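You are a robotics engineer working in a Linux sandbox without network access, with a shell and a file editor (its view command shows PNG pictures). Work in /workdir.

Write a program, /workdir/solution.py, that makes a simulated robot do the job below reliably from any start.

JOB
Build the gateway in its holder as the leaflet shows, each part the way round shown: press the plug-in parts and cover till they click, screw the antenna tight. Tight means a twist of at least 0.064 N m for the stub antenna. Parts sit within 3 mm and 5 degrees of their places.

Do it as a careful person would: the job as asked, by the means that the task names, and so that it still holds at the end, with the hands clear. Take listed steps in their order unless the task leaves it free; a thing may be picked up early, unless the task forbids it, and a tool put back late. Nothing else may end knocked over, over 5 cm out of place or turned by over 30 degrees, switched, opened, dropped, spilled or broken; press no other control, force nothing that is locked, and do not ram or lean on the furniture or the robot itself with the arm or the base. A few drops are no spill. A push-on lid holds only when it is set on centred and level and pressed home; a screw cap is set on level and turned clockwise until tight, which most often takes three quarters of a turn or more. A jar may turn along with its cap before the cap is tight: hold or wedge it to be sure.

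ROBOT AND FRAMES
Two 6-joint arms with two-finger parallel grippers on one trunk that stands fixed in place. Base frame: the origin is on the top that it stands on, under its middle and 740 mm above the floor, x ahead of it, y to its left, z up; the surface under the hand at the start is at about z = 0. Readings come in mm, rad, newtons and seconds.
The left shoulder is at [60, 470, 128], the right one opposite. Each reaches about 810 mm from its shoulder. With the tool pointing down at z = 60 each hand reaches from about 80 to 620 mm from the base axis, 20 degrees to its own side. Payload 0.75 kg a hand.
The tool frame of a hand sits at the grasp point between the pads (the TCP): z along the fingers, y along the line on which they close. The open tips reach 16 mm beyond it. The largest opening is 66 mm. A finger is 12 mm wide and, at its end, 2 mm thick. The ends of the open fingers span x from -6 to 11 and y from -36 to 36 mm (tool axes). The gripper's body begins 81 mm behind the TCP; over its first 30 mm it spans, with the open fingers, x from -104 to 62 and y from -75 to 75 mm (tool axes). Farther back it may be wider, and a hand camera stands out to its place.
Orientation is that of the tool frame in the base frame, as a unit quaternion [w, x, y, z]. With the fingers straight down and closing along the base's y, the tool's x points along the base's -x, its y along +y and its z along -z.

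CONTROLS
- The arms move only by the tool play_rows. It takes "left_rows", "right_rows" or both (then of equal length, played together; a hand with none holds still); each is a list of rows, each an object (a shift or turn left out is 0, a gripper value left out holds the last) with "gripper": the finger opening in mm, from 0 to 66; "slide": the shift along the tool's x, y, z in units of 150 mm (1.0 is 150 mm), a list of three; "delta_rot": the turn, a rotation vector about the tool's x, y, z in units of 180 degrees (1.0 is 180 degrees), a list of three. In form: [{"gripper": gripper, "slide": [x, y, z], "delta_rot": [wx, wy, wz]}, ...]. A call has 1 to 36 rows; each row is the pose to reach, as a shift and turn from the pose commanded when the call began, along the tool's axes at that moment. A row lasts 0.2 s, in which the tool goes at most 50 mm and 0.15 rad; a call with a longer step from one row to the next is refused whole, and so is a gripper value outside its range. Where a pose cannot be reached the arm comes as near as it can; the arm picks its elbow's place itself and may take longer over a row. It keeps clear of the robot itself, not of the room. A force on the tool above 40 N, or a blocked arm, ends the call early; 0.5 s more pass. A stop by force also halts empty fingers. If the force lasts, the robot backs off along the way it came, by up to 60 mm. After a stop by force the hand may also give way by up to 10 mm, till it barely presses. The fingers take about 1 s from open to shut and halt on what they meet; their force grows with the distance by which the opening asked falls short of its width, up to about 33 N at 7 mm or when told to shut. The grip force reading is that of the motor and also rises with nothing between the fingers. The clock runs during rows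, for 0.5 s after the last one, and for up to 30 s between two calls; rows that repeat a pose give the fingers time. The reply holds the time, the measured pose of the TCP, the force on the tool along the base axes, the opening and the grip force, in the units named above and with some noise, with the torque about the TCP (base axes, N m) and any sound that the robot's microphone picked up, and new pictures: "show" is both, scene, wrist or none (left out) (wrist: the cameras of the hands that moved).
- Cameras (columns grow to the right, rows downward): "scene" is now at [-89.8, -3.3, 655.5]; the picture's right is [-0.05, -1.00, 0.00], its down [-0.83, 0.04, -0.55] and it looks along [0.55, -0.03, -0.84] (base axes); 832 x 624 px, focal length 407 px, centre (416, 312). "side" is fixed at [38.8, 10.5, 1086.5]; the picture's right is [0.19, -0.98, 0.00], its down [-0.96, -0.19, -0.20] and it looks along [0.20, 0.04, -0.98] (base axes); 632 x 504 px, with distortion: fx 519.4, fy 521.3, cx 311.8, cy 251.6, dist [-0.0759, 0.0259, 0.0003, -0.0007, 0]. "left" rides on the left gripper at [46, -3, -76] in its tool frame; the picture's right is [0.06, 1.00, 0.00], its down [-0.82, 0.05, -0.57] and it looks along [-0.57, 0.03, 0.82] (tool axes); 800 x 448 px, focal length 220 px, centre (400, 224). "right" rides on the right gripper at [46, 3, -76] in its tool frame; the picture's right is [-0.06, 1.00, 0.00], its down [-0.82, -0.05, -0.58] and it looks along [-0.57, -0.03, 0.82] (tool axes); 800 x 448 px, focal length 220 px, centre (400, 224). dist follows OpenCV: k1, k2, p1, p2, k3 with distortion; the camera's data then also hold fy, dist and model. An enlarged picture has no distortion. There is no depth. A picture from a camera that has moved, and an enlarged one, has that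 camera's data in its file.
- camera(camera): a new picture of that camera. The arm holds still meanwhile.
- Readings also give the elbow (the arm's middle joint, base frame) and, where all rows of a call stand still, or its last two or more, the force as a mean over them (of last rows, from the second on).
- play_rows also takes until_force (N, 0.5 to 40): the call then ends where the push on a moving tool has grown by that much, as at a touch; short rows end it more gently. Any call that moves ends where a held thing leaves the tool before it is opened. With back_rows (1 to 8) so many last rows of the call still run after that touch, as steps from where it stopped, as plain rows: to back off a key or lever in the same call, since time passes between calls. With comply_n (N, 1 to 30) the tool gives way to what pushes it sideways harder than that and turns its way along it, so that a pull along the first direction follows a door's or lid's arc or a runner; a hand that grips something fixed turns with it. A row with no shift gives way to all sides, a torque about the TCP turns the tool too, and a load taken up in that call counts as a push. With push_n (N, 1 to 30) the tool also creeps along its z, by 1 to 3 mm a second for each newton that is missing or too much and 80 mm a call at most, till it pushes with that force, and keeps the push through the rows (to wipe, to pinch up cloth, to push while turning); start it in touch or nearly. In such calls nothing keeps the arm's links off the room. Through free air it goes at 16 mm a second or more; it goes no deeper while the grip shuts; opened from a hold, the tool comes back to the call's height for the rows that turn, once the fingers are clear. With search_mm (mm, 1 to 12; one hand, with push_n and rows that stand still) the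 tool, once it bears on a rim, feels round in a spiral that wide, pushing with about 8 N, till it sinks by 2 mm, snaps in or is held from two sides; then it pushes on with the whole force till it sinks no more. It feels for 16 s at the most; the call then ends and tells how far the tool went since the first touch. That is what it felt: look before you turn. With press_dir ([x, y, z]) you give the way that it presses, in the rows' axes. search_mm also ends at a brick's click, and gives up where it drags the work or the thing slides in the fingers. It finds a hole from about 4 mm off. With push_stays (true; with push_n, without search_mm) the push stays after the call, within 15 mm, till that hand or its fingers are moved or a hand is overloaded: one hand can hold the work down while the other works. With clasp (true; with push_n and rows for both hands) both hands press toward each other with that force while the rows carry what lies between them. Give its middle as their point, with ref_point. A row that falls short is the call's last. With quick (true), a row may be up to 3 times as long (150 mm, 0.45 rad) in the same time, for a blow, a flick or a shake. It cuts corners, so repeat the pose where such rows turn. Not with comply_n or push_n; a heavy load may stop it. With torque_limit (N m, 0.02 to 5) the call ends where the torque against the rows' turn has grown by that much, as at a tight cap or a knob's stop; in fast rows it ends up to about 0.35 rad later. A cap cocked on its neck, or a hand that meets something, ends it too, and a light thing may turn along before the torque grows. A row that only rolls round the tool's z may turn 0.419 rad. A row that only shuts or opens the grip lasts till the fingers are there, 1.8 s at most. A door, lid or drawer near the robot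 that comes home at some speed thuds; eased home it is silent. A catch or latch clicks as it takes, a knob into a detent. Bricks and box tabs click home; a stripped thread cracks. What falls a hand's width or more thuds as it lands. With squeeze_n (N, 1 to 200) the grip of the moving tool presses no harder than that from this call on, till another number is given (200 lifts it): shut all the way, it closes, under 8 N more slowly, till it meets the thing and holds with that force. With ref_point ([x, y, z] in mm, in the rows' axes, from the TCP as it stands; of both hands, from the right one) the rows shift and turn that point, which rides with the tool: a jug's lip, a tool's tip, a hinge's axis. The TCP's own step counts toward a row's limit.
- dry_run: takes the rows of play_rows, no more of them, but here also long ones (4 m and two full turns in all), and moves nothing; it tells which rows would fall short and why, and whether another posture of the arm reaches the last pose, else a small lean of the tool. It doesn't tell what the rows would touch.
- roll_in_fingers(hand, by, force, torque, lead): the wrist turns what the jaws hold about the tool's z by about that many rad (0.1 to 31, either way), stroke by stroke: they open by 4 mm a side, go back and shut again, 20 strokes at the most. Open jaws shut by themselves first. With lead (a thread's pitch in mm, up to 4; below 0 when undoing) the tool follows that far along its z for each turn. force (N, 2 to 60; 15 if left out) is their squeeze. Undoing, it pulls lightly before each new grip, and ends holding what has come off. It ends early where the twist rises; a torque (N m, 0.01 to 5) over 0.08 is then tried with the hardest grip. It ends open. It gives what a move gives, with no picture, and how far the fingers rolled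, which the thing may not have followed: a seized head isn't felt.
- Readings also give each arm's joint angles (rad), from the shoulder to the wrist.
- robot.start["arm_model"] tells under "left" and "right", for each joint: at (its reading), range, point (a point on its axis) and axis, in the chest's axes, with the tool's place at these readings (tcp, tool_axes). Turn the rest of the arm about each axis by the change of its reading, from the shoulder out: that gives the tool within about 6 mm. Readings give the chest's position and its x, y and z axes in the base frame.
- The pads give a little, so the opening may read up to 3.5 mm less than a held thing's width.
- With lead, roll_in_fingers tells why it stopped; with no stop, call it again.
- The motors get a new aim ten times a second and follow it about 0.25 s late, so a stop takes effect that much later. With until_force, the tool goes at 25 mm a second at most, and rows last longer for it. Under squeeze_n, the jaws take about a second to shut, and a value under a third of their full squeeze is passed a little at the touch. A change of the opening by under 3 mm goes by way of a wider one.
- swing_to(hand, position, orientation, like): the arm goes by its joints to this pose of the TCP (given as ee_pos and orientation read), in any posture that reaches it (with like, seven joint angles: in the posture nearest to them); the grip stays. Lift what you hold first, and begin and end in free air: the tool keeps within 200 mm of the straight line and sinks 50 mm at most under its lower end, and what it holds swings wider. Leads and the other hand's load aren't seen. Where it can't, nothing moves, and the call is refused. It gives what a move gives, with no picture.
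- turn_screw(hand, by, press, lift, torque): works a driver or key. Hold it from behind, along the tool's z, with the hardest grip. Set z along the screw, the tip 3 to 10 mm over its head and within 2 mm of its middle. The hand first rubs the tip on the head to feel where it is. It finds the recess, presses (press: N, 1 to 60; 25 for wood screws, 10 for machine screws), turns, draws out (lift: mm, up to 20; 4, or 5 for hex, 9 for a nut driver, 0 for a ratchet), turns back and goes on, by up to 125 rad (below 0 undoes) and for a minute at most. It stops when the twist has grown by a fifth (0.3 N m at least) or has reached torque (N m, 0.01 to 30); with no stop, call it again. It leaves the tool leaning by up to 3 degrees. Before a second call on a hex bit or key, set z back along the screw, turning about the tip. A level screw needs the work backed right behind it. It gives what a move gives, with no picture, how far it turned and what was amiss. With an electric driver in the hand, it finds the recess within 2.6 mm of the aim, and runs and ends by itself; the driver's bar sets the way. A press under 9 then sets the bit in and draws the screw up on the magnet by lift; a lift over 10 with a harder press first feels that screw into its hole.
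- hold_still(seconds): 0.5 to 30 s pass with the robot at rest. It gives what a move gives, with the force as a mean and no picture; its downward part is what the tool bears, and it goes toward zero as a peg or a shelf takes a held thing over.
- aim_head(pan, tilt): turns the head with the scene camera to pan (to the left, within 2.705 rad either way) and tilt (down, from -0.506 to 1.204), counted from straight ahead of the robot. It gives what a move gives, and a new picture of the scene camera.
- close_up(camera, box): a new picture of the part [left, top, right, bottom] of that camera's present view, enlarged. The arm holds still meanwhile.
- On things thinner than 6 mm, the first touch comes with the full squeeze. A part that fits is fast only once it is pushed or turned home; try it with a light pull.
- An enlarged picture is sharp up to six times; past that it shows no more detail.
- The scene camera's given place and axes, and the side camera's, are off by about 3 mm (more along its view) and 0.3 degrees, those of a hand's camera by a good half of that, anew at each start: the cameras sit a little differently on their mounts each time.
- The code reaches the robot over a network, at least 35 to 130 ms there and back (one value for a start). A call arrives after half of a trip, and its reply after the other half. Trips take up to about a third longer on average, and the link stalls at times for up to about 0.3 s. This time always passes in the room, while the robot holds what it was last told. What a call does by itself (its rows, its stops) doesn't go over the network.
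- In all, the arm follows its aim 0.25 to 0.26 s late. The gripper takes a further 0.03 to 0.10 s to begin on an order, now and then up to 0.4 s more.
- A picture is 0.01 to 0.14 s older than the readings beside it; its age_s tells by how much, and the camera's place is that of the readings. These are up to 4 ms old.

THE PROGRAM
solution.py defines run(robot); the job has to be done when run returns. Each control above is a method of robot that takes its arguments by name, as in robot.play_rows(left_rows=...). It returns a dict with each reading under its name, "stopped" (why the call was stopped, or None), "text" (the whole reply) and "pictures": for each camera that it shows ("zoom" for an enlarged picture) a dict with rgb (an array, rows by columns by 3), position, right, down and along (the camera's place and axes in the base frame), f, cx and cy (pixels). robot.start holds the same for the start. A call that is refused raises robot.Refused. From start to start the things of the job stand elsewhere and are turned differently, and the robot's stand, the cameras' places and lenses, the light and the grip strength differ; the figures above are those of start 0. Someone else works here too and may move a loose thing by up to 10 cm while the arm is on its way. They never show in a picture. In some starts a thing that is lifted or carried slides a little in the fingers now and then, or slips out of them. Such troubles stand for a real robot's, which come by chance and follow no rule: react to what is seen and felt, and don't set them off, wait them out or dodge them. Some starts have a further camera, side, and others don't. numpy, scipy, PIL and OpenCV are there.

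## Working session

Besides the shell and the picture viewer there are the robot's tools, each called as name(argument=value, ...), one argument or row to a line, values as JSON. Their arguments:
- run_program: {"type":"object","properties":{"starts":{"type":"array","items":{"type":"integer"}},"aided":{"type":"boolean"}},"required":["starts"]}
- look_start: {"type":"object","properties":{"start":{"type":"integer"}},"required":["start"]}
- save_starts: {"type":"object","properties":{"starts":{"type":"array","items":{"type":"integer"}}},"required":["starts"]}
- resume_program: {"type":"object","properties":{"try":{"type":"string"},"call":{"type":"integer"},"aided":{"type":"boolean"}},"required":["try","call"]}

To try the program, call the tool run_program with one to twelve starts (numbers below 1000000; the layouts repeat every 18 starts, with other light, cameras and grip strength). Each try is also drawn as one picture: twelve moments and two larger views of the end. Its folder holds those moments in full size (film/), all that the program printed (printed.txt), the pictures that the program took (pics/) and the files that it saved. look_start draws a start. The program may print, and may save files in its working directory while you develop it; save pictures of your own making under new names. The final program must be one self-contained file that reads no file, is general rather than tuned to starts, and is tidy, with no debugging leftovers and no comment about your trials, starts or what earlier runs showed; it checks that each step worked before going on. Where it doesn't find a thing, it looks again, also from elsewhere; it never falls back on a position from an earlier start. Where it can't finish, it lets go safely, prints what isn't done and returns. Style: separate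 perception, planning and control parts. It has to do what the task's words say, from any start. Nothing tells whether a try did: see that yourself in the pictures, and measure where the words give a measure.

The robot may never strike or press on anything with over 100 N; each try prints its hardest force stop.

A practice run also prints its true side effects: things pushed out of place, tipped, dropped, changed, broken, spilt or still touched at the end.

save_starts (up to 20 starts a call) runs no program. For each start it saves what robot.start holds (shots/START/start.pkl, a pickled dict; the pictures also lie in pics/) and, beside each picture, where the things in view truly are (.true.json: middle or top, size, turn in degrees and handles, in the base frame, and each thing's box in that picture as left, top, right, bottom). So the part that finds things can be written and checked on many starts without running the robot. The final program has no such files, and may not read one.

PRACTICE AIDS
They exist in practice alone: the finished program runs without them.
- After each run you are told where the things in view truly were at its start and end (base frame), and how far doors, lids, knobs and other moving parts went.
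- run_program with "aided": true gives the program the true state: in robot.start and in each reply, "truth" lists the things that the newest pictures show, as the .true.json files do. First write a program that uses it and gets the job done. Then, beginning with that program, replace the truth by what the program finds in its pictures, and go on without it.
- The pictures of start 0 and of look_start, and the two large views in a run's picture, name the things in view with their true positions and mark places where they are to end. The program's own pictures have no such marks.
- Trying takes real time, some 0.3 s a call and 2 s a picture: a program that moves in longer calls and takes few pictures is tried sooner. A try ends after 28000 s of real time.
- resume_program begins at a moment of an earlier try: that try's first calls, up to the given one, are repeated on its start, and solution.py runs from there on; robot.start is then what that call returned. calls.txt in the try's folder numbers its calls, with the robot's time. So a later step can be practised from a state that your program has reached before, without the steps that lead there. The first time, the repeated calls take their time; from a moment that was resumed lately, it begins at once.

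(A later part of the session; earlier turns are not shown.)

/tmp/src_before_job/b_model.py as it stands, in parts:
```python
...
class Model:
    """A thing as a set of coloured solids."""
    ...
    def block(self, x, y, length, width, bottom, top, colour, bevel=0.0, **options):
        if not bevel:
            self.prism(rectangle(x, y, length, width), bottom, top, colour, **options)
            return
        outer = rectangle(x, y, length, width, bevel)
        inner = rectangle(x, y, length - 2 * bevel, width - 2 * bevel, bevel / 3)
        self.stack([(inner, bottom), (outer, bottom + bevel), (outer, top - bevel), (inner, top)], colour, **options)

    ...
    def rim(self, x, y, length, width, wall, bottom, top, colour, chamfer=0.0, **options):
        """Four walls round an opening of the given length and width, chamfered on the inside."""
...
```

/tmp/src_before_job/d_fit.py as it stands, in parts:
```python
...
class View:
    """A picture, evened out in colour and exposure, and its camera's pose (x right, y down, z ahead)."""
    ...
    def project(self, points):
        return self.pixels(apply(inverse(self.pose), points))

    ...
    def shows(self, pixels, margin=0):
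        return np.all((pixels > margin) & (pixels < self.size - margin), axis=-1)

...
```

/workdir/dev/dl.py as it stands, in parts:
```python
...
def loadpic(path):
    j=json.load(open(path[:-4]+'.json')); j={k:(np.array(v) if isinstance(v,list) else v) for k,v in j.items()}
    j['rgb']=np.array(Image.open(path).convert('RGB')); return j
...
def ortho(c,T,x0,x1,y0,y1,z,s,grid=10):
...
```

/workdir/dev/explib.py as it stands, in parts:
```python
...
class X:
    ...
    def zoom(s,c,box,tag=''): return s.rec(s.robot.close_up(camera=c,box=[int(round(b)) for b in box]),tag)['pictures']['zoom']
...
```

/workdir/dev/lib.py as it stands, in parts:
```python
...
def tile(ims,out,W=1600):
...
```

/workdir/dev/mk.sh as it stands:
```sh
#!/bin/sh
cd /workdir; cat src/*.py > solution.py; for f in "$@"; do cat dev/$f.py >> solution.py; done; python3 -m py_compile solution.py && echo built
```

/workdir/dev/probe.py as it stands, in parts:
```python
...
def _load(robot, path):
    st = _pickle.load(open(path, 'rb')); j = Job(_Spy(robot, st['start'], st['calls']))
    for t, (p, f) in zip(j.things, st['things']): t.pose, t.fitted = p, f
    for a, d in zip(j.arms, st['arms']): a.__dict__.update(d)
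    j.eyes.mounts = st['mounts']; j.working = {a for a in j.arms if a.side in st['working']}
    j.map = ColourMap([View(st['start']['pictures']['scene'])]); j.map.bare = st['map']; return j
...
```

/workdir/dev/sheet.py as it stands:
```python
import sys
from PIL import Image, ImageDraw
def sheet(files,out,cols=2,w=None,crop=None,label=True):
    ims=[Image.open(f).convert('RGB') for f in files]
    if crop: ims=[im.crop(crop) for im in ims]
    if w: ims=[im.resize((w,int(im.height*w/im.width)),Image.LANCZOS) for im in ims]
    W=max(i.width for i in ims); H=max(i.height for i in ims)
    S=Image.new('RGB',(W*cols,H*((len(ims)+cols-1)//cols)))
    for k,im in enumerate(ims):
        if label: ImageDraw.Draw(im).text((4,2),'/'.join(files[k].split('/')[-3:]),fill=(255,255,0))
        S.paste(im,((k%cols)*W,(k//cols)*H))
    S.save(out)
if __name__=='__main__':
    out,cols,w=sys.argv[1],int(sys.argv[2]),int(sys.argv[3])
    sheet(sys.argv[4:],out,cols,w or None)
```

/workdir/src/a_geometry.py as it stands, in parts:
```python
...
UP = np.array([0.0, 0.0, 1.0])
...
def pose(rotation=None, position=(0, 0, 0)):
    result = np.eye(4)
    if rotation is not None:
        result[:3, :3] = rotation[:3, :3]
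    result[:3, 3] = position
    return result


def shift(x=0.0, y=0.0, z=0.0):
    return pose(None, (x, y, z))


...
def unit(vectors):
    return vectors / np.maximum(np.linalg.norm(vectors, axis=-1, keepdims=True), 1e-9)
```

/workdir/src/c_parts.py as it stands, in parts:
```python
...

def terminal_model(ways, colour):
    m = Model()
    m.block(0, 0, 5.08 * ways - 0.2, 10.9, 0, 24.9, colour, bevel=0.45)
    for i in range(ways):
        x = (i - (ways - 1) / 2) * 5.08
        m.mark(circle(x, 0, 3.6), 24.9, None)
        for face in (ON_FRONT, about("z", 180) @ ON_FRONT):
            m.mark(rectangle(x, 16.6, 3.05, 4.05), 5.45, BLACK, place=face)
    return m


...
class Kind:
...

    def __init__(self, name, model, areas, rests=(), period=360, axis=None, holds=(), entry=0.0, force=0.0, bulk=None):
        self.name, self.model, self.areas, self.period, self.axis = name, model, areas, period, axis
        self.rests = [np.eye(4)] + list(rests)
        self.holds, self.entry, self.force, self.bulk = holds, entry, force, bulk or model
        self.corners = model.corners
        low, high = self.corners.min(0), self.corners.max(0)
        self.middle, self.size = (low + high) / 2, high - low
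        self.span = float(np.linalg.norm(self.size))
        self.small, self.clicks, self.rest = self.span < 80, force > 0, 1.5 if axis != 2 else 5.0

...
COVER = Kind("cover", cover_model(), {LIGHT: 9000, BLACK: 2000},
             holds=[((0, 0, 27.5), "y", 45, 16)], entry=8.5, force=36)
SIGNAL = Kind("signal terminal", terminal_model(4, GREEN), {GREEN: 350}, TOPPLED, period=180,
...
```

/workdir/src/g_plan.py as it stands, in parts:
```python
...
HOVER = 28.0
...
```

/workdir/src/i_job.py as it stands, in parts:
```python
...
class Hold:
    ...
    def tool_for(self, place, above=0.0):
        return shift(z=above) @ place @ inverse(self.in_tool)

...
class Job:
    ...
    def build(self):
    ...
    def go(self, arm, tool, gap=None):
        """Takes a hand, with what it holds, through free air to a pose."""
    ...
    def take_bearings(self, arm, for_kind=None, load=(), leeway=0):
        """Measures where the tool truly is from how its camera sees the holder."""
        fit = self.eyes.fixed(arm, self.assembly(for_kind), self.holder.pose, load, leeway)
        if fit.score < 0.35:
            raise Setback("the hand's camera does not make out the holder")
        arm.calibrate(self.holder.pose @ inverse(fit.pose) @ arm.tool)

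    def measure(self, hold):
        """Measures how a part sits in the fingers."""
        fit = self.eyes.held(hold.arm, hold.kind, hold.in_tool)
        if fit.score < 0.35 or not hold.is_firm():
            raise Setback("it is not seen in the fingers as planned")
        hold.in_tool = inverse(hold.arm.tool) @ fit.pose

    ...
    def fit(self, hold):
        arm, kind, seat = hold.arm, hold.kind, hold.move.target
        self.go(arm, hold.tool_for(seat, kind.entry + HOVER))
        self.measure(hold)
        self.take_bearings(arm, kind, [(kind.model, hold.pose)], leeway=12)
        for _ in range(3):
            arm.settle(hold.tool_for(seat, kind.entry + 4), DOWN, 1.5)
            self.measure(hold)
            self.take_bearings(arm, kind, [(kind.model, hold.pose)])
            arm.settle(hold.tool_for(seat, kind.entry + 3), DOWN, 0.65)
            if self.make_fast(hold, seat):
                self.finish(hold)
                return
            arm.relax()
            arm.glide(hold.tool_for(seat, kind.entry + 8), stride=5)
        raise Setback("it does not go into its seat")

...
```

View /workdir/view/a.png

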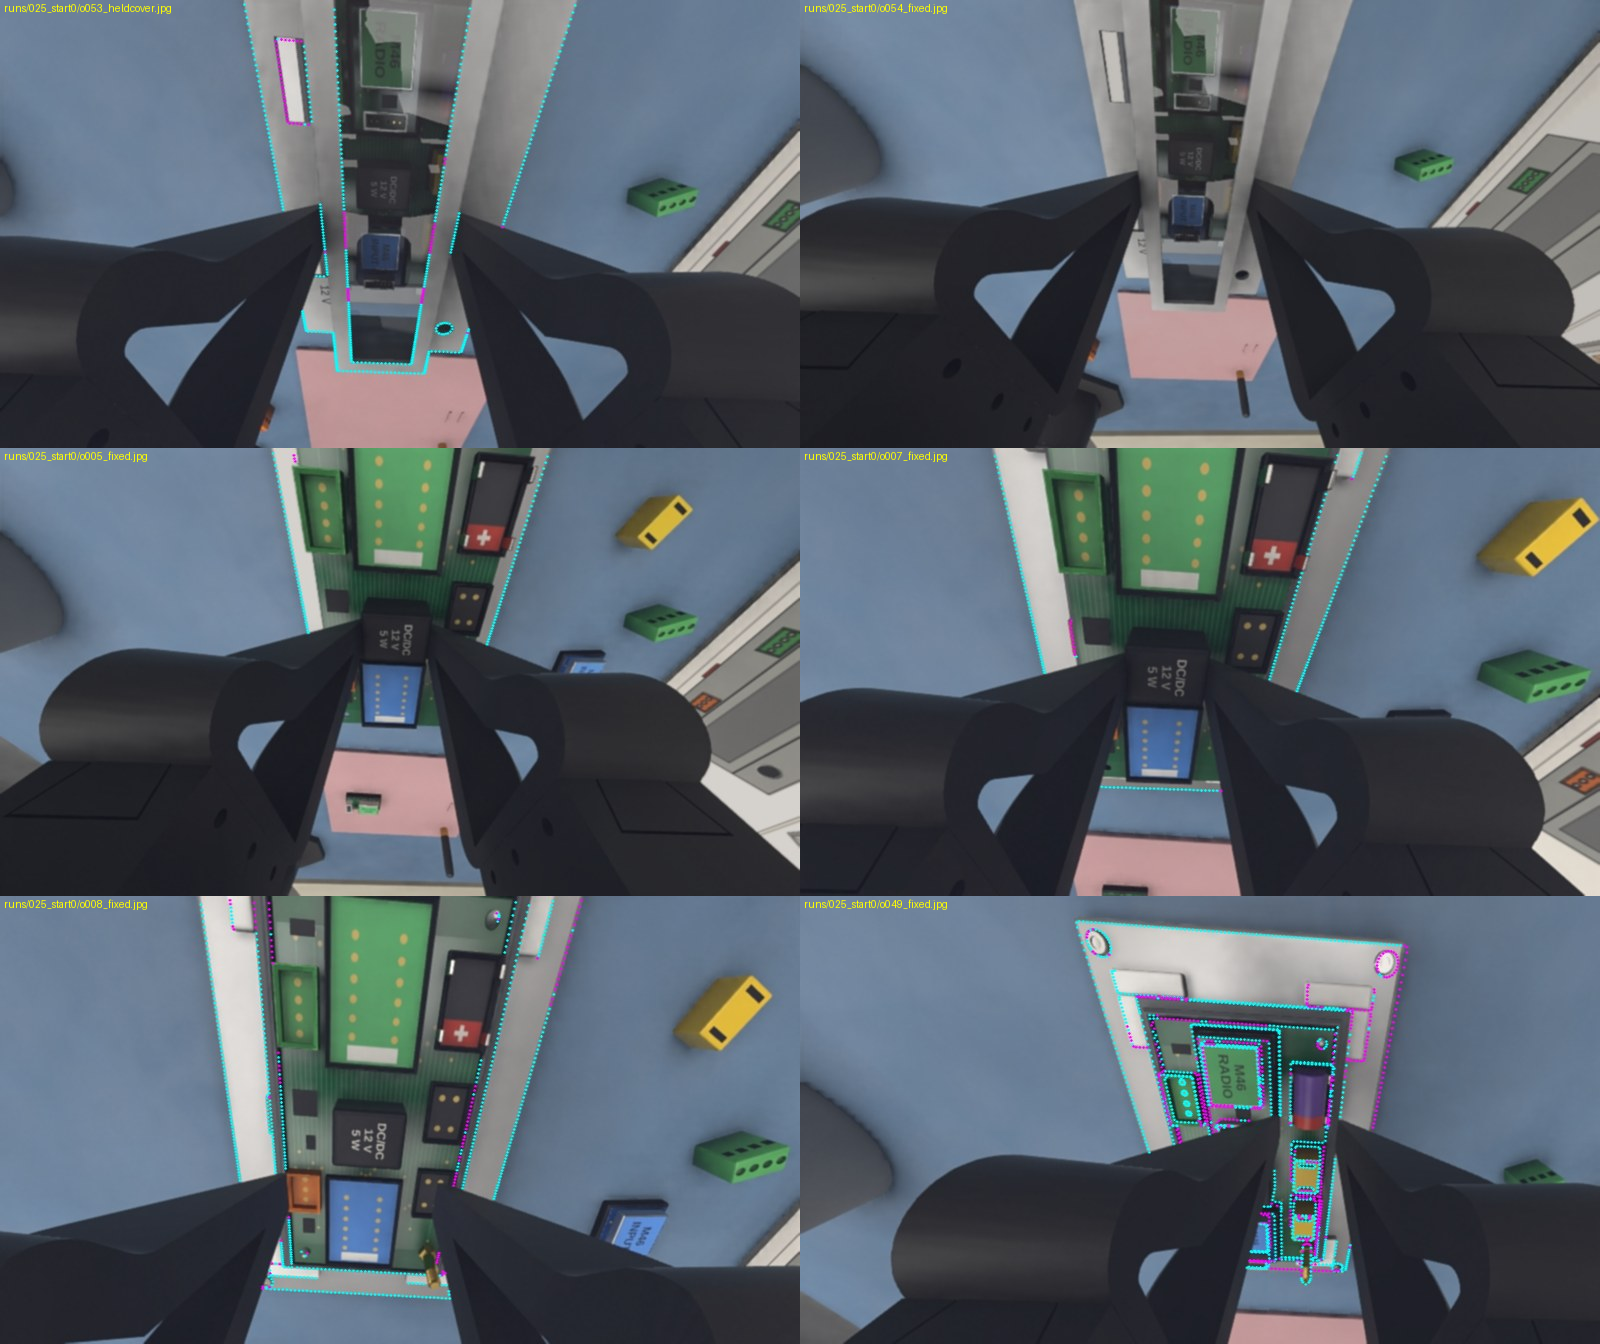

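```bash
cd /workdir; python3 - <<'EOF'
p='src/c_parts.py'; s=open(p).read()
s=s.replace('''def terminal_model(''','''def cover_screen():
    """The cover without its clear window."""
    m = Model()
    m.rim(0, 0, 144.8, 30, 7.6, 36, 38, None)
    m.rim(0, 0, 156, 41, 2, 0, 36, None)
    m.block(0, -33.75, 160, 22.5, 0, 12.7, None)
    m.block(0, 33.75, 160, 22.5, 0, 23.85, None)
    return m


def terminal_model(''')
s=s.replace('''holds=(), entry=0.0, force=0.0, bulk=None):''','''holds=(), entry=0.0, force=0.0,
                 bulk=None, screen=None):''')
s=s.replace('''        self.holds, self.entry, self.force, self.bulk = holds, entry, force, bulk or model
''','''        self.holds, self.entry, self.force = holds, entry, force
        self.bulk, self.screen = bulk or model, screen or model
''')
s=s.replace("entry=8.5, force=36)","entry=8.5, force=30, screen=cover_screen())")
open(p,'w').write(s)
p='src/i_job.py'; s=open(p).read()
s=s.replace('''        self.go(arm, hold.tool_for(seat, kind.entry + HOVER))
        self.measure(hold)
        self.take_bearings(arm, kind, [(kind.model, hold.pose)], leeway=12)
''','''        over = hold.tool_for(seat, kind.entry + HOVER)
        self.go(arm, over if kind.small else shift(*(UP * 20 - seat[:3, 1] * 95)) @ over)
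        self.measure(hold)
        self.take_bearings(arm, kind, [(kind.screen, hold.pose)], leeway=12)
        if not kind.small:
            self.go(arm, hold.tool_for(seat, kind.entry + HOVER))
''')
s=s.replace("self.take_bearings(arm, kind, [(kind.model, hold.pose)])","self.take_bearings(arm, kind, [(kind.screen, hold.pose)])")
open(p,'w').write(s)
EOF
cat > dev/r.py <<'EOF'
def run(robot):
    _load(robot, open('/workdir/dev/resume.txt').read().strip()).build()
EOF
cat > dev/res.sh <<'EOF'
#!/bin/sh
# res.sh RUN CALL : builds a solution that resumes from a saved state
cd /workdir; d=$(ls -d runs/$1_*); printf 'def run(robot):\n    _load(robot, "/workdir/%s/state_%03d.pkl").build()\n' $d $2 > dev/r.py; dev/mk.sh probe r $3
EOF
chmod +x dev/res.sh; dev/res.sh 025 173
```

```text
built
```

resume_program(
  try="025_start0",
  call=173,
  aided=true,
)

```text
start 0: the program ran to its end; ended at 702 s after 247 calls; force stops 0; side effects: none; picture: runs/026_start0/film.png
truly, at the start (base frame, mm): main board middle [116.0, 268.0, 16.0], turned -177.0 degrees; radio module middle [247.0, -271.0, 13.0], turned 177.0 degrees; input module middle [424.0, -56.0, 7.0], turned -85.0 degrees; relay middle [458.0, -233.0, 8.0], turned 176.0 degrees; relay middle [411.0, 48.0, 8.0], turned 66.0 degrees; backup cell middle [413.0, 101.0, 7.0], turned 47.0 degrees; gateway cover middle [366.0, 261.0, 19.0], turned 9.0 degrees; signal terminal middle [449.0, -4.0, 13.0], turned -156.0 degrees; power terminal middle [150.0, -278.0, 13.0], turned 110.0 degrees; stub antenna middle [371.0, -360.0, 35.0], turned -92.0 degrees; gateway housing middle [279.0, 0.0, 16.0], turned -90.0 degrees; gateway leaflet middle [613.0, 55.0, 133.0], turned -96.0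 degrees; kitting mat middle [299.0, -282.0, 8.0], turned -92.0 degrees
truly, at the end (base frame, mm): main board middle [280.0, 0.0, 33.0], turned -90.0 degrees; radio module middle [276.0, 47.0, 27.0], turned -89.0 degrees; input module middle [277.0, -47.0, 27.0], turned -90.0 degrees; relay middle [309.0, -28.0, 28.0], turned 90.0 degrees; relay middle [309.0, 8.0, 28.0], turned -90.0 degrees; backup cell middle [309.0, 45.0, 27.0], turned -90.0 degrees; gateway cover middle [280.0, 0.0, 35.0], turned -90.0 degrees; signal terminal middle [249.0, 40.0, 33.0], turned -90.0 degrees; power terminal middle [249.0, -30.0, 33.0], turned -90.0 degrees; stub antenna middle [312.0, -61.0, 72.0], turned 166.0 degrees; kitting mat middle [299.0, -282.0, 8.0], turned -92.0 degrees
 -0.3 0.6][-0.1 -0.2 -0.0] doubt [0.64 0.47]
578.0  lying o050 LOST
Setback with the stub antenna: it is not where it was
586.8 SURVEY leaflet [591 54 132] | holder [278 -5 12] | stub an [339 -69 32]
586.8 STATE 361
586.8 plan stub antenna [339 -69 3] right w12 open28 tilt0 seat cost 0.0 1.3s
594.5  fixed o051 0.73 n163 [0.3 0.5 -0.6][0.1 0.2 0.1] doubt [0.35 0.37]
594.5  lying o052 LOST
Setback with the stub antenna: it is not where it was
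602.1 SURVEY leaflet [591 54 132] | holder [278 -5 12] | stub an [339 -69 32]
602.1 STATE 369
602.1 plan stub antenna [340 -69 3] right w12 open28 tilt0 seat cost 0.0 1.3s
610.0  fixed o053 0.72 n164 [0.0 -0.0 0.2][0.1 -0.1 0.0] doubt [0.33 0.37]
610.0  lying o054 LOST
Setback with the stub antenna: it is not where it was
619.5 SURVEY leaflet [591 54 132] | holder [278 -5 12] | stub an [340 -69 32]
619.5 STATE 378
619.5 plan stub antenna [341 -69 3] right w12 open28 tilt0 seat cost 0.0 1.3s
627.4  fixed o055 0.72 n158 [-0.2 -0.1 0.1][-0.1 0.1 -0.0] doubt [0.34 0.38]
627.4  lying o056 LOST
Setback with the stub antenna: it is not where it was
635.0 SURVEY leaflet [591 54 132] | holder [278 -5 12] | stub an [339 -69 32]
635.0 STATE 386
635.0 plan stub antenna [339 -69 3] right w12 open28 tilt0 seat cost 0.0 1.3s
642.8  fixed o057 0.72 n159 [0.3 0.0 -0.3][0.1 -0.0 -0.0] doubt [0.35 0.39]
642.8  lying o058 LOST
Setback with the stub antenna: it is not where it was
650.4 SURVEY leaflet [591 54 132] | holder [278 -5 12] | stub an [339 -69 32]
650.4 STATE 394
650.4 plan stub antenna [339 -69 3] right w12 open28 tilt0 seat cost 0.0 1.3s
658.3  fixed o059 0.75 n166 [-0.1 -0.1 0.1][-0.1 0.0 -0.1] doubt [0.34 0.38]
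658.3  lying o060 LOST
Setback with the stub antenna: it is not where it was
667.7 SURVEY leaflet [591 54 132] | holder [278 -5 12] | stub an [340 -69 32]
667.7 STATE 403
667.7 plan stub antenna [341 -69 3] right w12 open28 tilt0 seat cost 0.0 1.3s
675.6  fixed o061 0.74 n168 [-0.0 0.2 0.5][-0.1 -0.1 0.2] doubt [0.32 0.37]
675.6  lying o062 LOST
Setback with the stub antenna: it is not where it was
683.1 SURVEY leaflet [591 54 132] | holder [278 -5 12] | stub an [339 -69 32]
683.1 STATE 411
683.1 plan stub antenna [340 -69 3] right w12 open28 tilt0 seat cost 0.0 1.4s
691.0  fixed o063 0.74 n161 [-0.0 -0.1 -0.2][0.1 0.1 -0.1] doubt [0.35 0.39]
691.0  lying o064 LOST
Setback with the stub antenna: it is not where it was
700.3 SURVEY leaflet [591 54 132] | holder [278 -5 12] | stub an [339 -69 32]
Not fitted: stub antenna
```

```bash
cd /workdir; cut -c1-330 runs/026_start0/printed.txt | grep -v '^  File\|^    ' | head -95
```

```text
256.0 STATE 173
256.0 plan cover [362 254 0] left w45 open61 tilt0 seat cost 0.0 0.1s
260.4  lying o001 [1.5 3.0 -0.6] turn 1 lean 0.7 low -1.4
260.4 plan cover [364 257 -1] left w45 open61 tilt0 seat cost 0.1 0.1s
262.8  settle x1 [-1.3 -1.7 0.2][-0.1 -0.2 -0.1]
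262.8  again o002 0.96 [0.7 0.8 0.1][-0.2 -0.1 0.2]
265.9  settle x2 [0.2 0.6 0.5][-0.0 -0.0 0.2]
270.3  gripped off by [0.9 0.0 0.3] gap 44.0
276.7  held o003 0.83 [0.1 0.1 -0.0][-0.2 0.2 0.0] gap 44.0 TRUE-est [2.6 1.0 3.0] yaw -90.0 tilt 2 foot 71.0
276.7  fixed o004 0.66 n295 [-0.8 -2.8 -1.7][-0.0 1.4 0.3] doubt [0.35 0.24]
282.2  settle x1 [0.0 -0.3 -0.4][-0.1 -0.1 -0.0]
282.2  held o005 0.89 [-0.2 -0.0 0.2][0.0 -0.3 0.0] gap 44.2 TRUE-est [0.9 -3.5 1.1] yaw -90.0 tilt 1 foot 27.0
282.2  fixed o006 0.37 n75 [0.4 3.1 0.1][-0.5 -0.2 -0.3] doubt [0.75 0.56]
293.1  settle x7 [-0.2 -0.5 1.4][-0.1 -0.2 -0.0]
293.1   text: heard: snap
295.1  press 10 [-0.1 -0.1 2.2][0.0 -0.2 -0.0] F [0.4 -4.0 9.4] click
299.8  fixed o007 0.92 n115 [-1.8 -0.3 -1.3][-0.4 -0.8 0.0] doubt [0.57 0.58]
299.8  again o008 0.76 [0.1 1.3 0.1][-0.1 0.5 0.1]
299.8 FINISH cover True TRUE-est [0.0 0.0 1.0] yaw -90.0 tilt 0 foot 16.0
299.8 STATE 203
299.8 plan signal terminal [447 -9 -0] left w20 open36 tilt20 seat cost 1.0 0.5s
303.6  lying o009 [4.6 4.2 1.2] turn 180 lean 0.1 low 0.9
303.6 plan signal terminal [451 -5 1] left w20 open36 tilt20 seat cost 1.1 0.4s
306.8  settle x1 [-1.3 1.8 -2.2][0.3 0.2 -0.2]
306.8  again o010 0.85 [-0.3 0.5 -0.4][-0.0 0.1 0.1]
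308.5  settle x1 [0.5 0.5 -0.1][0.2 0.1 -0.1]
312.4  gripped off by [-0.3 0.0 0.3] gap 19.0
320.5  held o011 0.90 [-0.3 -0.1 0.3][0.3 0.1 -0.1] gap 19.0 TRUE-est [-1.2 2.7 -2.3] yaw -91.0 tilt 1 foot 54.0
320.5  fixed o012 0.78 n212 [2.1 -2.9 1.4][0.3 -0.3 1.0] doubt [0.30 0.33]
323.5  settle x1 [-0.1 -0.8 1.3][-0.6 0.3 0.1]
323.5  held o013 0.89 [0.0 0.1 0.1][-0.2 0.3 -0.1] gap 19.0 TRUE-est [1.2 -0.1 -0.7] yaw -90.0 tilt 1 foot 33.0
323.5  fixed o014 0.76 n224 [0.0 -0.5 0.0][-0.1 0.2 -0.2] doubt [0.22 0.31]
328.5  settle x3 [-0.3 0.2 0.4][0.1 -0.1 -0.1]
328.5   text: heard: snap
330.6  press 10 [0.4 -0.4 0.4][-0.2 -0.4 -0.1] F [-0.6 -1.6 7.0] click
334.9  fixed o015 0.80 n222 [0.3 0.0 0.2][0.1 -0.0 0.1] doubt [0.31 0.33]
334.9  again o016 0.87 [-1.1 0.6 0.7][0.4 0.3 -0.2]
334.9 FINISH signal terminal True TRUE-est [0.0 0.0 0.5] yaw -90.0 tilt 0 foot 20.0
334.9 STATE 227
334.9 plan power terminal [149 -282 -1] right w15 open31 tilt10 seat cost 0.4 0.5s
345.3  lying o017 [-1.1 -4.4 -3.1] turn 180 lean 1.8 low -4.2
345.3 plan power terminal [148 -286 -4] right w15 open31 tilt10 seat cost 0.6 0.5s
348.2  settle x1 [0.7 0.5 1.2][0.0 -0.0 -0.0]
348.2  again o018 0.82 [-0.8 -1.0 0.8][-1.9 0.8 -0.1]
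349.8  settle x1 [0.4 0.1 0.8][0.2 -0.4 0.1]
353.7  gripped off by [-0.4 0.0 -0.1] gap 14.1
361.2  held o019 0.54 [0.2 0.3 0.5][-0.8 0.8 0.1] gap 14.1 TRUE-est [-0.2 0.7 -0.0] yaw -91.0 tilt 1 foot 53.0
361.2  fixed o020 0.80 n208 [0.4 -0.8 0.2][-0.4 -0.5 0.3] doubt [0.27 0.33]
364.1  settle x1 [-0.2 0.7 -0.8][-0.3 0.2 -0.3]
364.1  held o021 0.49 [-1.7 0.7 1.1][-1.7 -2.5 -0.8] gap 14.1 TRUE-est [1.2 -0.2 0.7] yaw -90.0 tilt 1 foot 30.0
364.1  fixed o022 0.88 n240 [0.1 0.1 1.4][0.0 0.0 -0.0] doubt [0.19 0.24]
373.7  settle x6 [-0.0 0.1 0.4][0.0 0.2 0.2]
378.6  press 10 [1.5 2.8 5.5][0.8 -0.8 0.3] F [-2.3 -1.9 20.3] -
384.1  rub [1.4 3.8 5.6][1.2 -0.6 0.4] F [-3.2 -8.3 10.6] -
388.6  press 12 [1.8 6.5 5.1][2.0 -1.4 0.2] F [-6.3 -8.1 28.5] -
392.8  settle x1 [-0.2 0.6 -0.8][-0.2 -0.0 -0.1]
392.8  held o023 0.48 [1.6 -0.1 -1.6][0.1 1.9 0.4] gap 14.2 TRUE-est [0.4 0.5 1.5] yaw -91.0 tilt 1 foot 34.0
392.8  fixed o024 0.79 n243 [-0.1 0.4 -1.2][0.0 0.0 -0.0] doubt [0.20 0.24]
395.0  settle x1 [-0.4 -0.1 -0.4][0.1 0.1 0.1]
395.0   text: heard: snap
397.0  press 10 [0.5 -0.1 0.1][-0.0 -0.3 -0.3] F [0.1 -0.3 6.4] click
401.4  fixed o025 0.76 n222 [-0.2 -0.3 -1.3][-0.3 -0.0 -0.1] doubt [0.29 0.32]
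401.4  again o026 0.68 [0.8 -0.5 0.3][0.4 -0.2 -0.5]
401.4 FINISH power terminal True TRUE-est [1.0 1.0 0.5] yaw -90.0 tilt 0 foot 20.0
401.4 STATE 269
401.4 plan stub antenna [370 -364 5] right w12 open28 tilt0 seat cost 0.0 1.1s
408.6  lying o027 [-4.1 6.2 4.2] turn 177 lean 0.7 low 8.8
408.6 plan stub antenna [366 -359 9] right w12 open28 tilt0 seat cost 0.3 1.1s
412.3  settle x1 [-0.1 -1.2 -0.3][-0.0 -0.2 -0.1]
412.3  again o028 0.80 [-0.0 0.2 1.6][-0.9 0.3 -0.1]
414.0  settle x1 [-0.1 0.5 0.6][0.1 -0.1 0.2]
418.3  gripped off by [1.2 0.0 0.2] gap 10.9
426.1  held o029 0.70 [-0.3 -0.2 0.7][0.5 -0.2 0.5] gap 10.9 TRUE-est [-1.2 -0.4 -5.8] yaw -176.0 tilt 3 foot 66.0
426.1  fixed o030 0.62 n63 [-1.5 3.4 2.9][-1.2 -1.6 0.0] doubt [1.12 0.77]
428.8  settle x1 [0.2 -0.4 -0.4][-0.1 0.2 -0.1]
428.8  held o031 0.68 [0.1 0.0 -0.5][-0.0 -0.3 0.4] gap 10.9 TRUE-est [-2.1 2.5 -4.1] yaw -176.0 tilt 4 foot 47.0
428.8  fixed o032 0.61 n64 [0.5 -0.5 -0.3][0.1 1.2 0.0] doubt [0.57 0.45]
431.1  settle x1 [0.1 -0.2 -1.3][-0.2 -0.2 -0.2]
433.1  press 3 [2.8 -2.2 6.0][0.1 -0.0 -0.6] F [0.6 -0.3 14.6] -
438.4  rub [4.1 -1.8 6.1][0.3 -0.3 -0.5] F [-5.0 -11.4 8.0] -
439.4   text: fingers rolled: 0.244
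439.4   text: strokes: 2
439.4   text: stopped: the twist at the wrist rose to the torque asked for
467.8  fixed o033 0.69 n153 [0.2 0.2 -2.9][1.6 0.5 -0.1] doubt [0.45 0.31]
467.8  again o034 0.71 [0.6 -2.0 8.4][0.6 0.1 -0.3]
467.8 FINISH stub antenna False TRUE-est [-0.6 2.2 -6.4] yaw 166.0 tilt 0 foot 43.0
467.8 STATE 295
467.8 plan stub antenna [311 -68 49] right w12 open28 tilt0 seat cost 0.0 1.1s
473.8  fixed o035 0.72 n163 [0.4 0.5 -0.3][-1.2 -0.2 0.1] doubt [0.70 0.59]
473.8  lying o036 LOST
Setback with the stub antenna: it is not where it was
480.8 SURVEY leaflet [591 54 132] | holder [278 -5 12] | stub an [339 -69 32]
480.8 STATE 303
480.8 plan stub antenna [339 -69 3] right w12 open28 tilt0 seat cost 0.0 1.1s
487.4  fixed o037 0.72 n160 [-0.5 -0.2 1.6][0.8 0.4 -0.0] doubt [0.34 0.39]
```

```bash
cd /workdir; R=runs/026_start0; python3 dev/sheet.py view/a.png 3 600 $R/o004* $R/o006* $R/o019* $R/o021* $R/o027* $R/o028* $R/o031* $R/o032* $R/o033* $R/o034* $R/o036* $R/o037*
```

```text
(no output)
```

View /workdir/view/a.png

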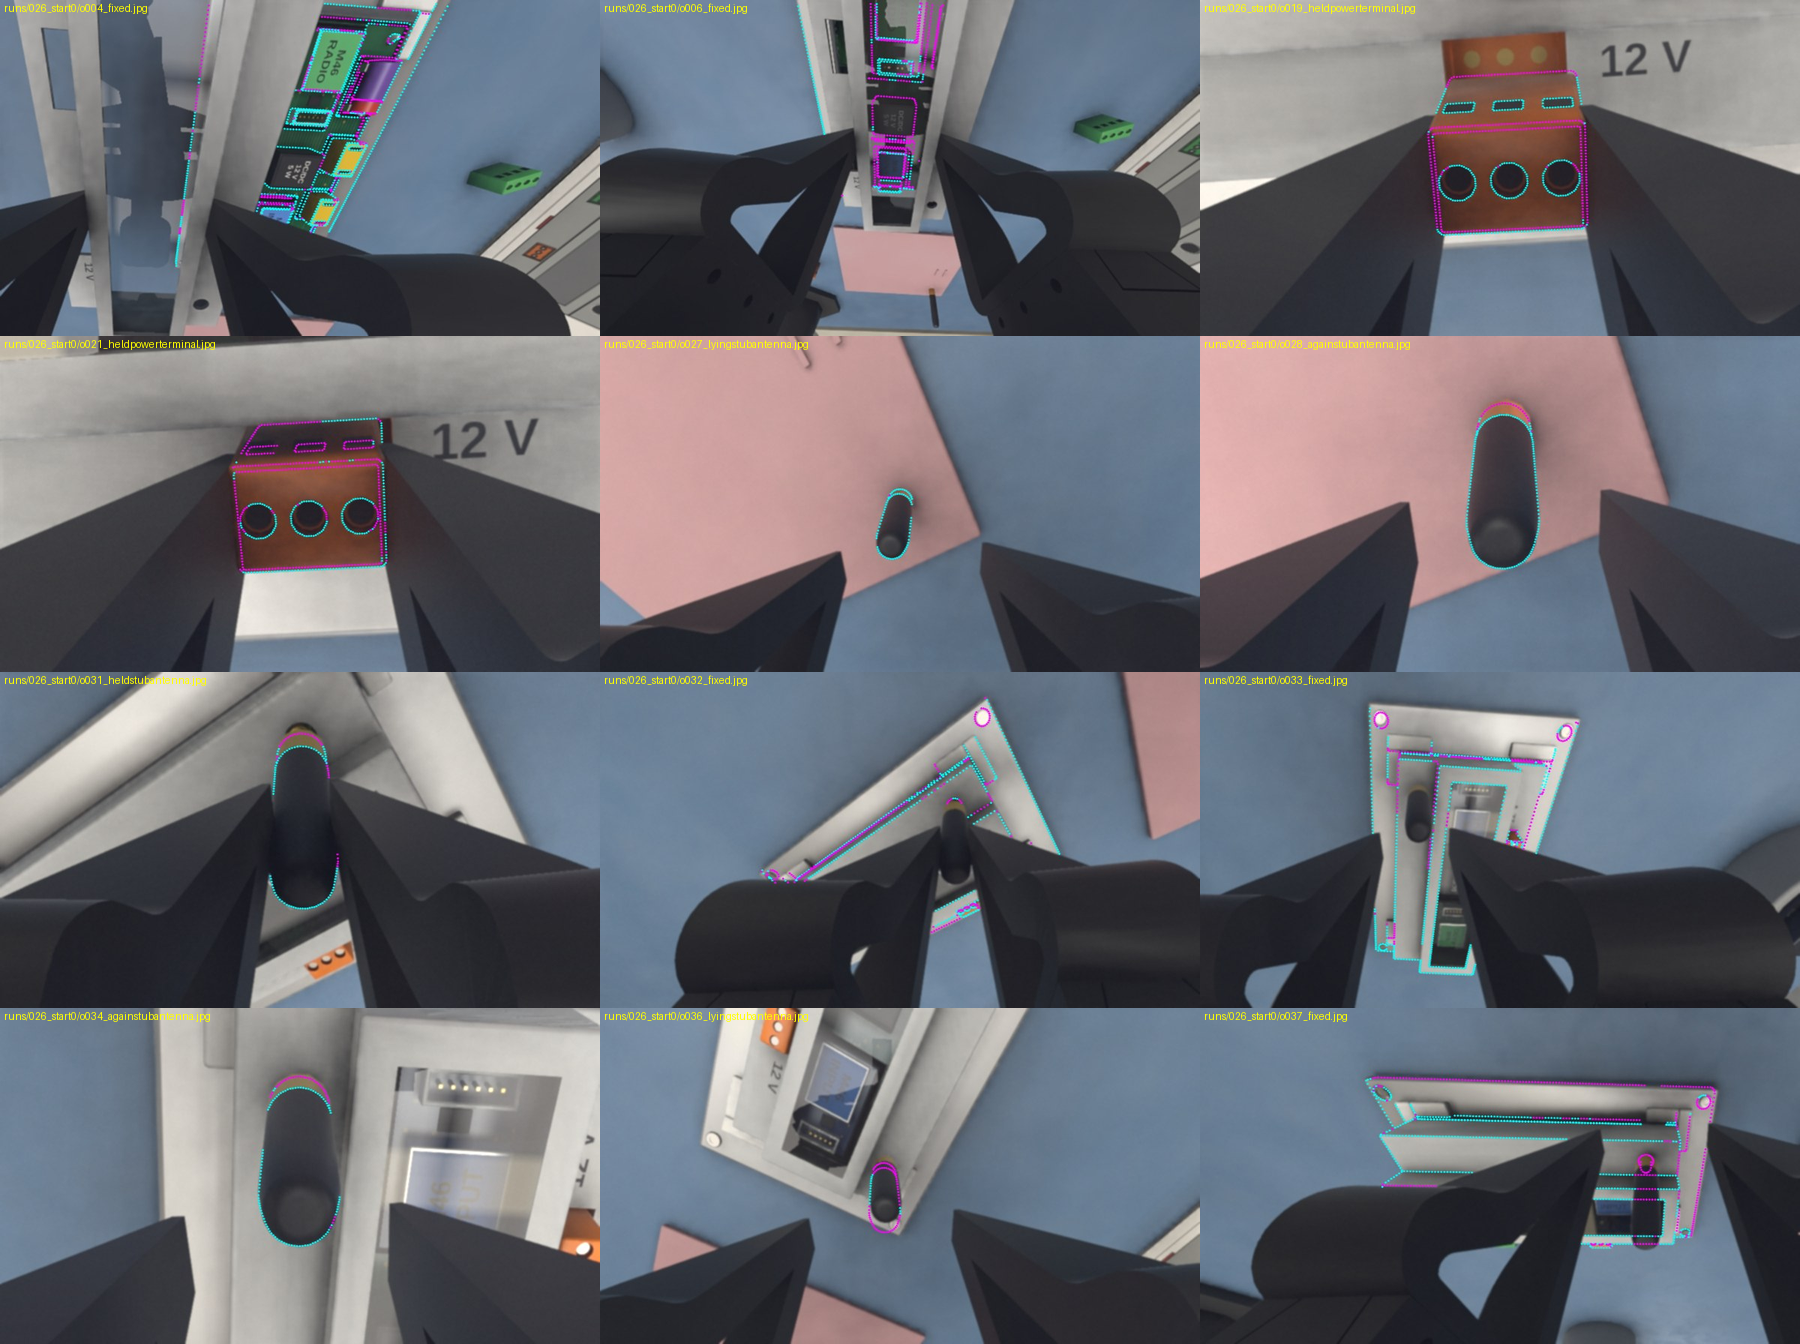

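```bash
cd /workdir; cat dev/dl.py; ls runs/026_start0/pics | head -30; ls runs/026_start0/pics | wc -l; tail -5 runs/026_start0/calls.txt; cat runs/026_start0/pics/$(ls runs/026_start0/pics | grep json | tail -1) | head -c 1500
```

```text
import numpy as np, json, pickle, glob, cv2
from PIL import Image
from explib import *
def loadpic(path):
    j=json.load(open(path[:-4]+'.json')); j={k:(np.array(v) if isinstance(v,list) else v) for k,v in j.items()}
    j['rgb']=np.array(Image.open(path).convert('RGB')); return j
def runpics(run):
    """pictures of an experiment with the log entry that took them"""
    L=pickle.load(open(f'/workdir/runs/{run}/log.pkl','rb'))
    files=sorted(f for f in glob.glob(f'/workdir/runs/{run}/pics/*.png') if not f.split('/')[-1].startswith('000'))
    E=[e for e in L if e['pics']]
    assert len(E)==len(files),(len(E),len(files))
    return list(zip(files,E))
def truth(start):
    seen={}
    for f in sorted(glob.glob(f'/workdir/shots/{start%18}/pics/*.true.json')):
        for t in json.load(open(f))['things']: seen[(t['name'],tuple(t['centre']))]=t
    return list(seen.values())
def Tof(R,p):
    T=np.eye(4); T[:3,:3]=R; T[:3,3]=p; return T
def ortho(c,T,x0,x1,y0,y1,z,s,grid=10):
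    xs=np.arange(x0,x1,1/s); ys=np.arange(y1,y0,-1/s); X_,Y_=np.meshgrid(xs,ys)
    P=np.stack([X_,Y_,X_*0+z],-1)@T[:3,:3].T+T[:3,3]-c['position']
    d=P@c['along']; u=c['cx']+c['f']*(P@c['right'])/d-.5; v=c['cy']+c['f']*(P@c['down'])/d-.5
    im=cv2.remap(c['rgb'],u.astype('f4'),v.astype('f4'),cv2.INTER_CUBIC)
    if grid:
        ov=im.copy()
        for x in np.arange(np.ceil(x0/grid)*grid,x1,grid):
            i=int(round((x-x0)*s)); cv2.line(ov,(i,0),(i,im.shape[0]),(255,255,0),1); cv2.putText(im,'%g'%x,(i+2,12),0,.4,(255,255,255))
        for y in np.arange(np.ceil(y0/grid)*grid,y1,grid):
            i=int(round((y1-y)*s)); cv2.line(ov,(0,i),(im.shape[1],i),(255,255,0),1); cv2.putText(im,'%g'%y,(2,i-2),0,.4,(255,255,255))
        im=cv2.addWeighted(im,.72,ov,.28,0)
    return im
206_zoom.json
206_zoom.png
208_zoom.json
208_zoom.png
210_zoom.json
210_zoom.png
219_zoom.json
219_zoom.png
220_zoom.json
220_zoom.png
223_zoom.json
223_zoom.png
224_left.json
224_left.png
237_zoom.json
237_zoom.png
238_zoom.json
238_zoom.png
241_zoom.json
241_zoom.png
243_zoom.json
243_zoom.png
251_zoom.json
251_zoom.png
252_zoom.json
252_zoom.png
254_zoom.json
254_zoom.png
255_zoom.json
255_zoom.png
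218
416 695.7 s play_rows
417 700.3 s play_rows
418 700.4 s camera
419 700.8 s close_up
420 701.6 s close_up
{"position": [-89.8, -3.3, 655.5], "right": [-0.0473, -0.9989, 0.0], "down": [-0.8351, 0.0395, -0.5487], "along": [0.5481, -0.026, -0.836], "f": 2438.6, "cx": 263.4, "cy": 377.8, "age_s": 0.039}
```

```bash
cd /workdir; cat > dev/a1.py <<'EOF'
from lib import *
fs=sorted(glob.glob('/workdir/runs/026_start0/pics/*zoom.png'))
P=[loadpic(f) for f in fs]
sc=[(f,p) for f,p in zip(fs,P) if p['position'][2]>600]
print([(f[-12:],round(p['f'])) for f,p in sc[:6]])
ims=[]
def side(p,c):
    d=unit((c-p['position'])*(1,1,0)); R=np.c_[np.cross(d,UP),UP,-d]
    return ortho(p,pose(R,c),-20,20,-10,75,0,10,grid=5)
ims.append(side(sc[0][1],np.array([311,-66,41.])))
ims.append(side(sc[1][1],np.array([311,-66,41.])))
for f in sorted(glob.glob('/workdir/runs/025_start0/pics/*zoom.png')):
    p=loadpic(f)
    if p['position'][2]>600:
        v=View(p); u=v.project(np.array([370,-364,30.]))
        if v.shows(u,200): ims.append(side(p,np.array([370,-364,6.])))
tile([np.clip(i*1.4,0,255).astype(np.uint8) for i in ims[:4]],'/workdir/view/a.png')
EOF
cd dev; python3 a1.py
```

```text
[('346_zoom.png', 2439), ('354_zoom.png', 2439), ('355_zoom.png', 2439), ('362_zoom.png', 2439), ('363_zoom.png', 2439), ('370_zoom.png', 2439)]
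```

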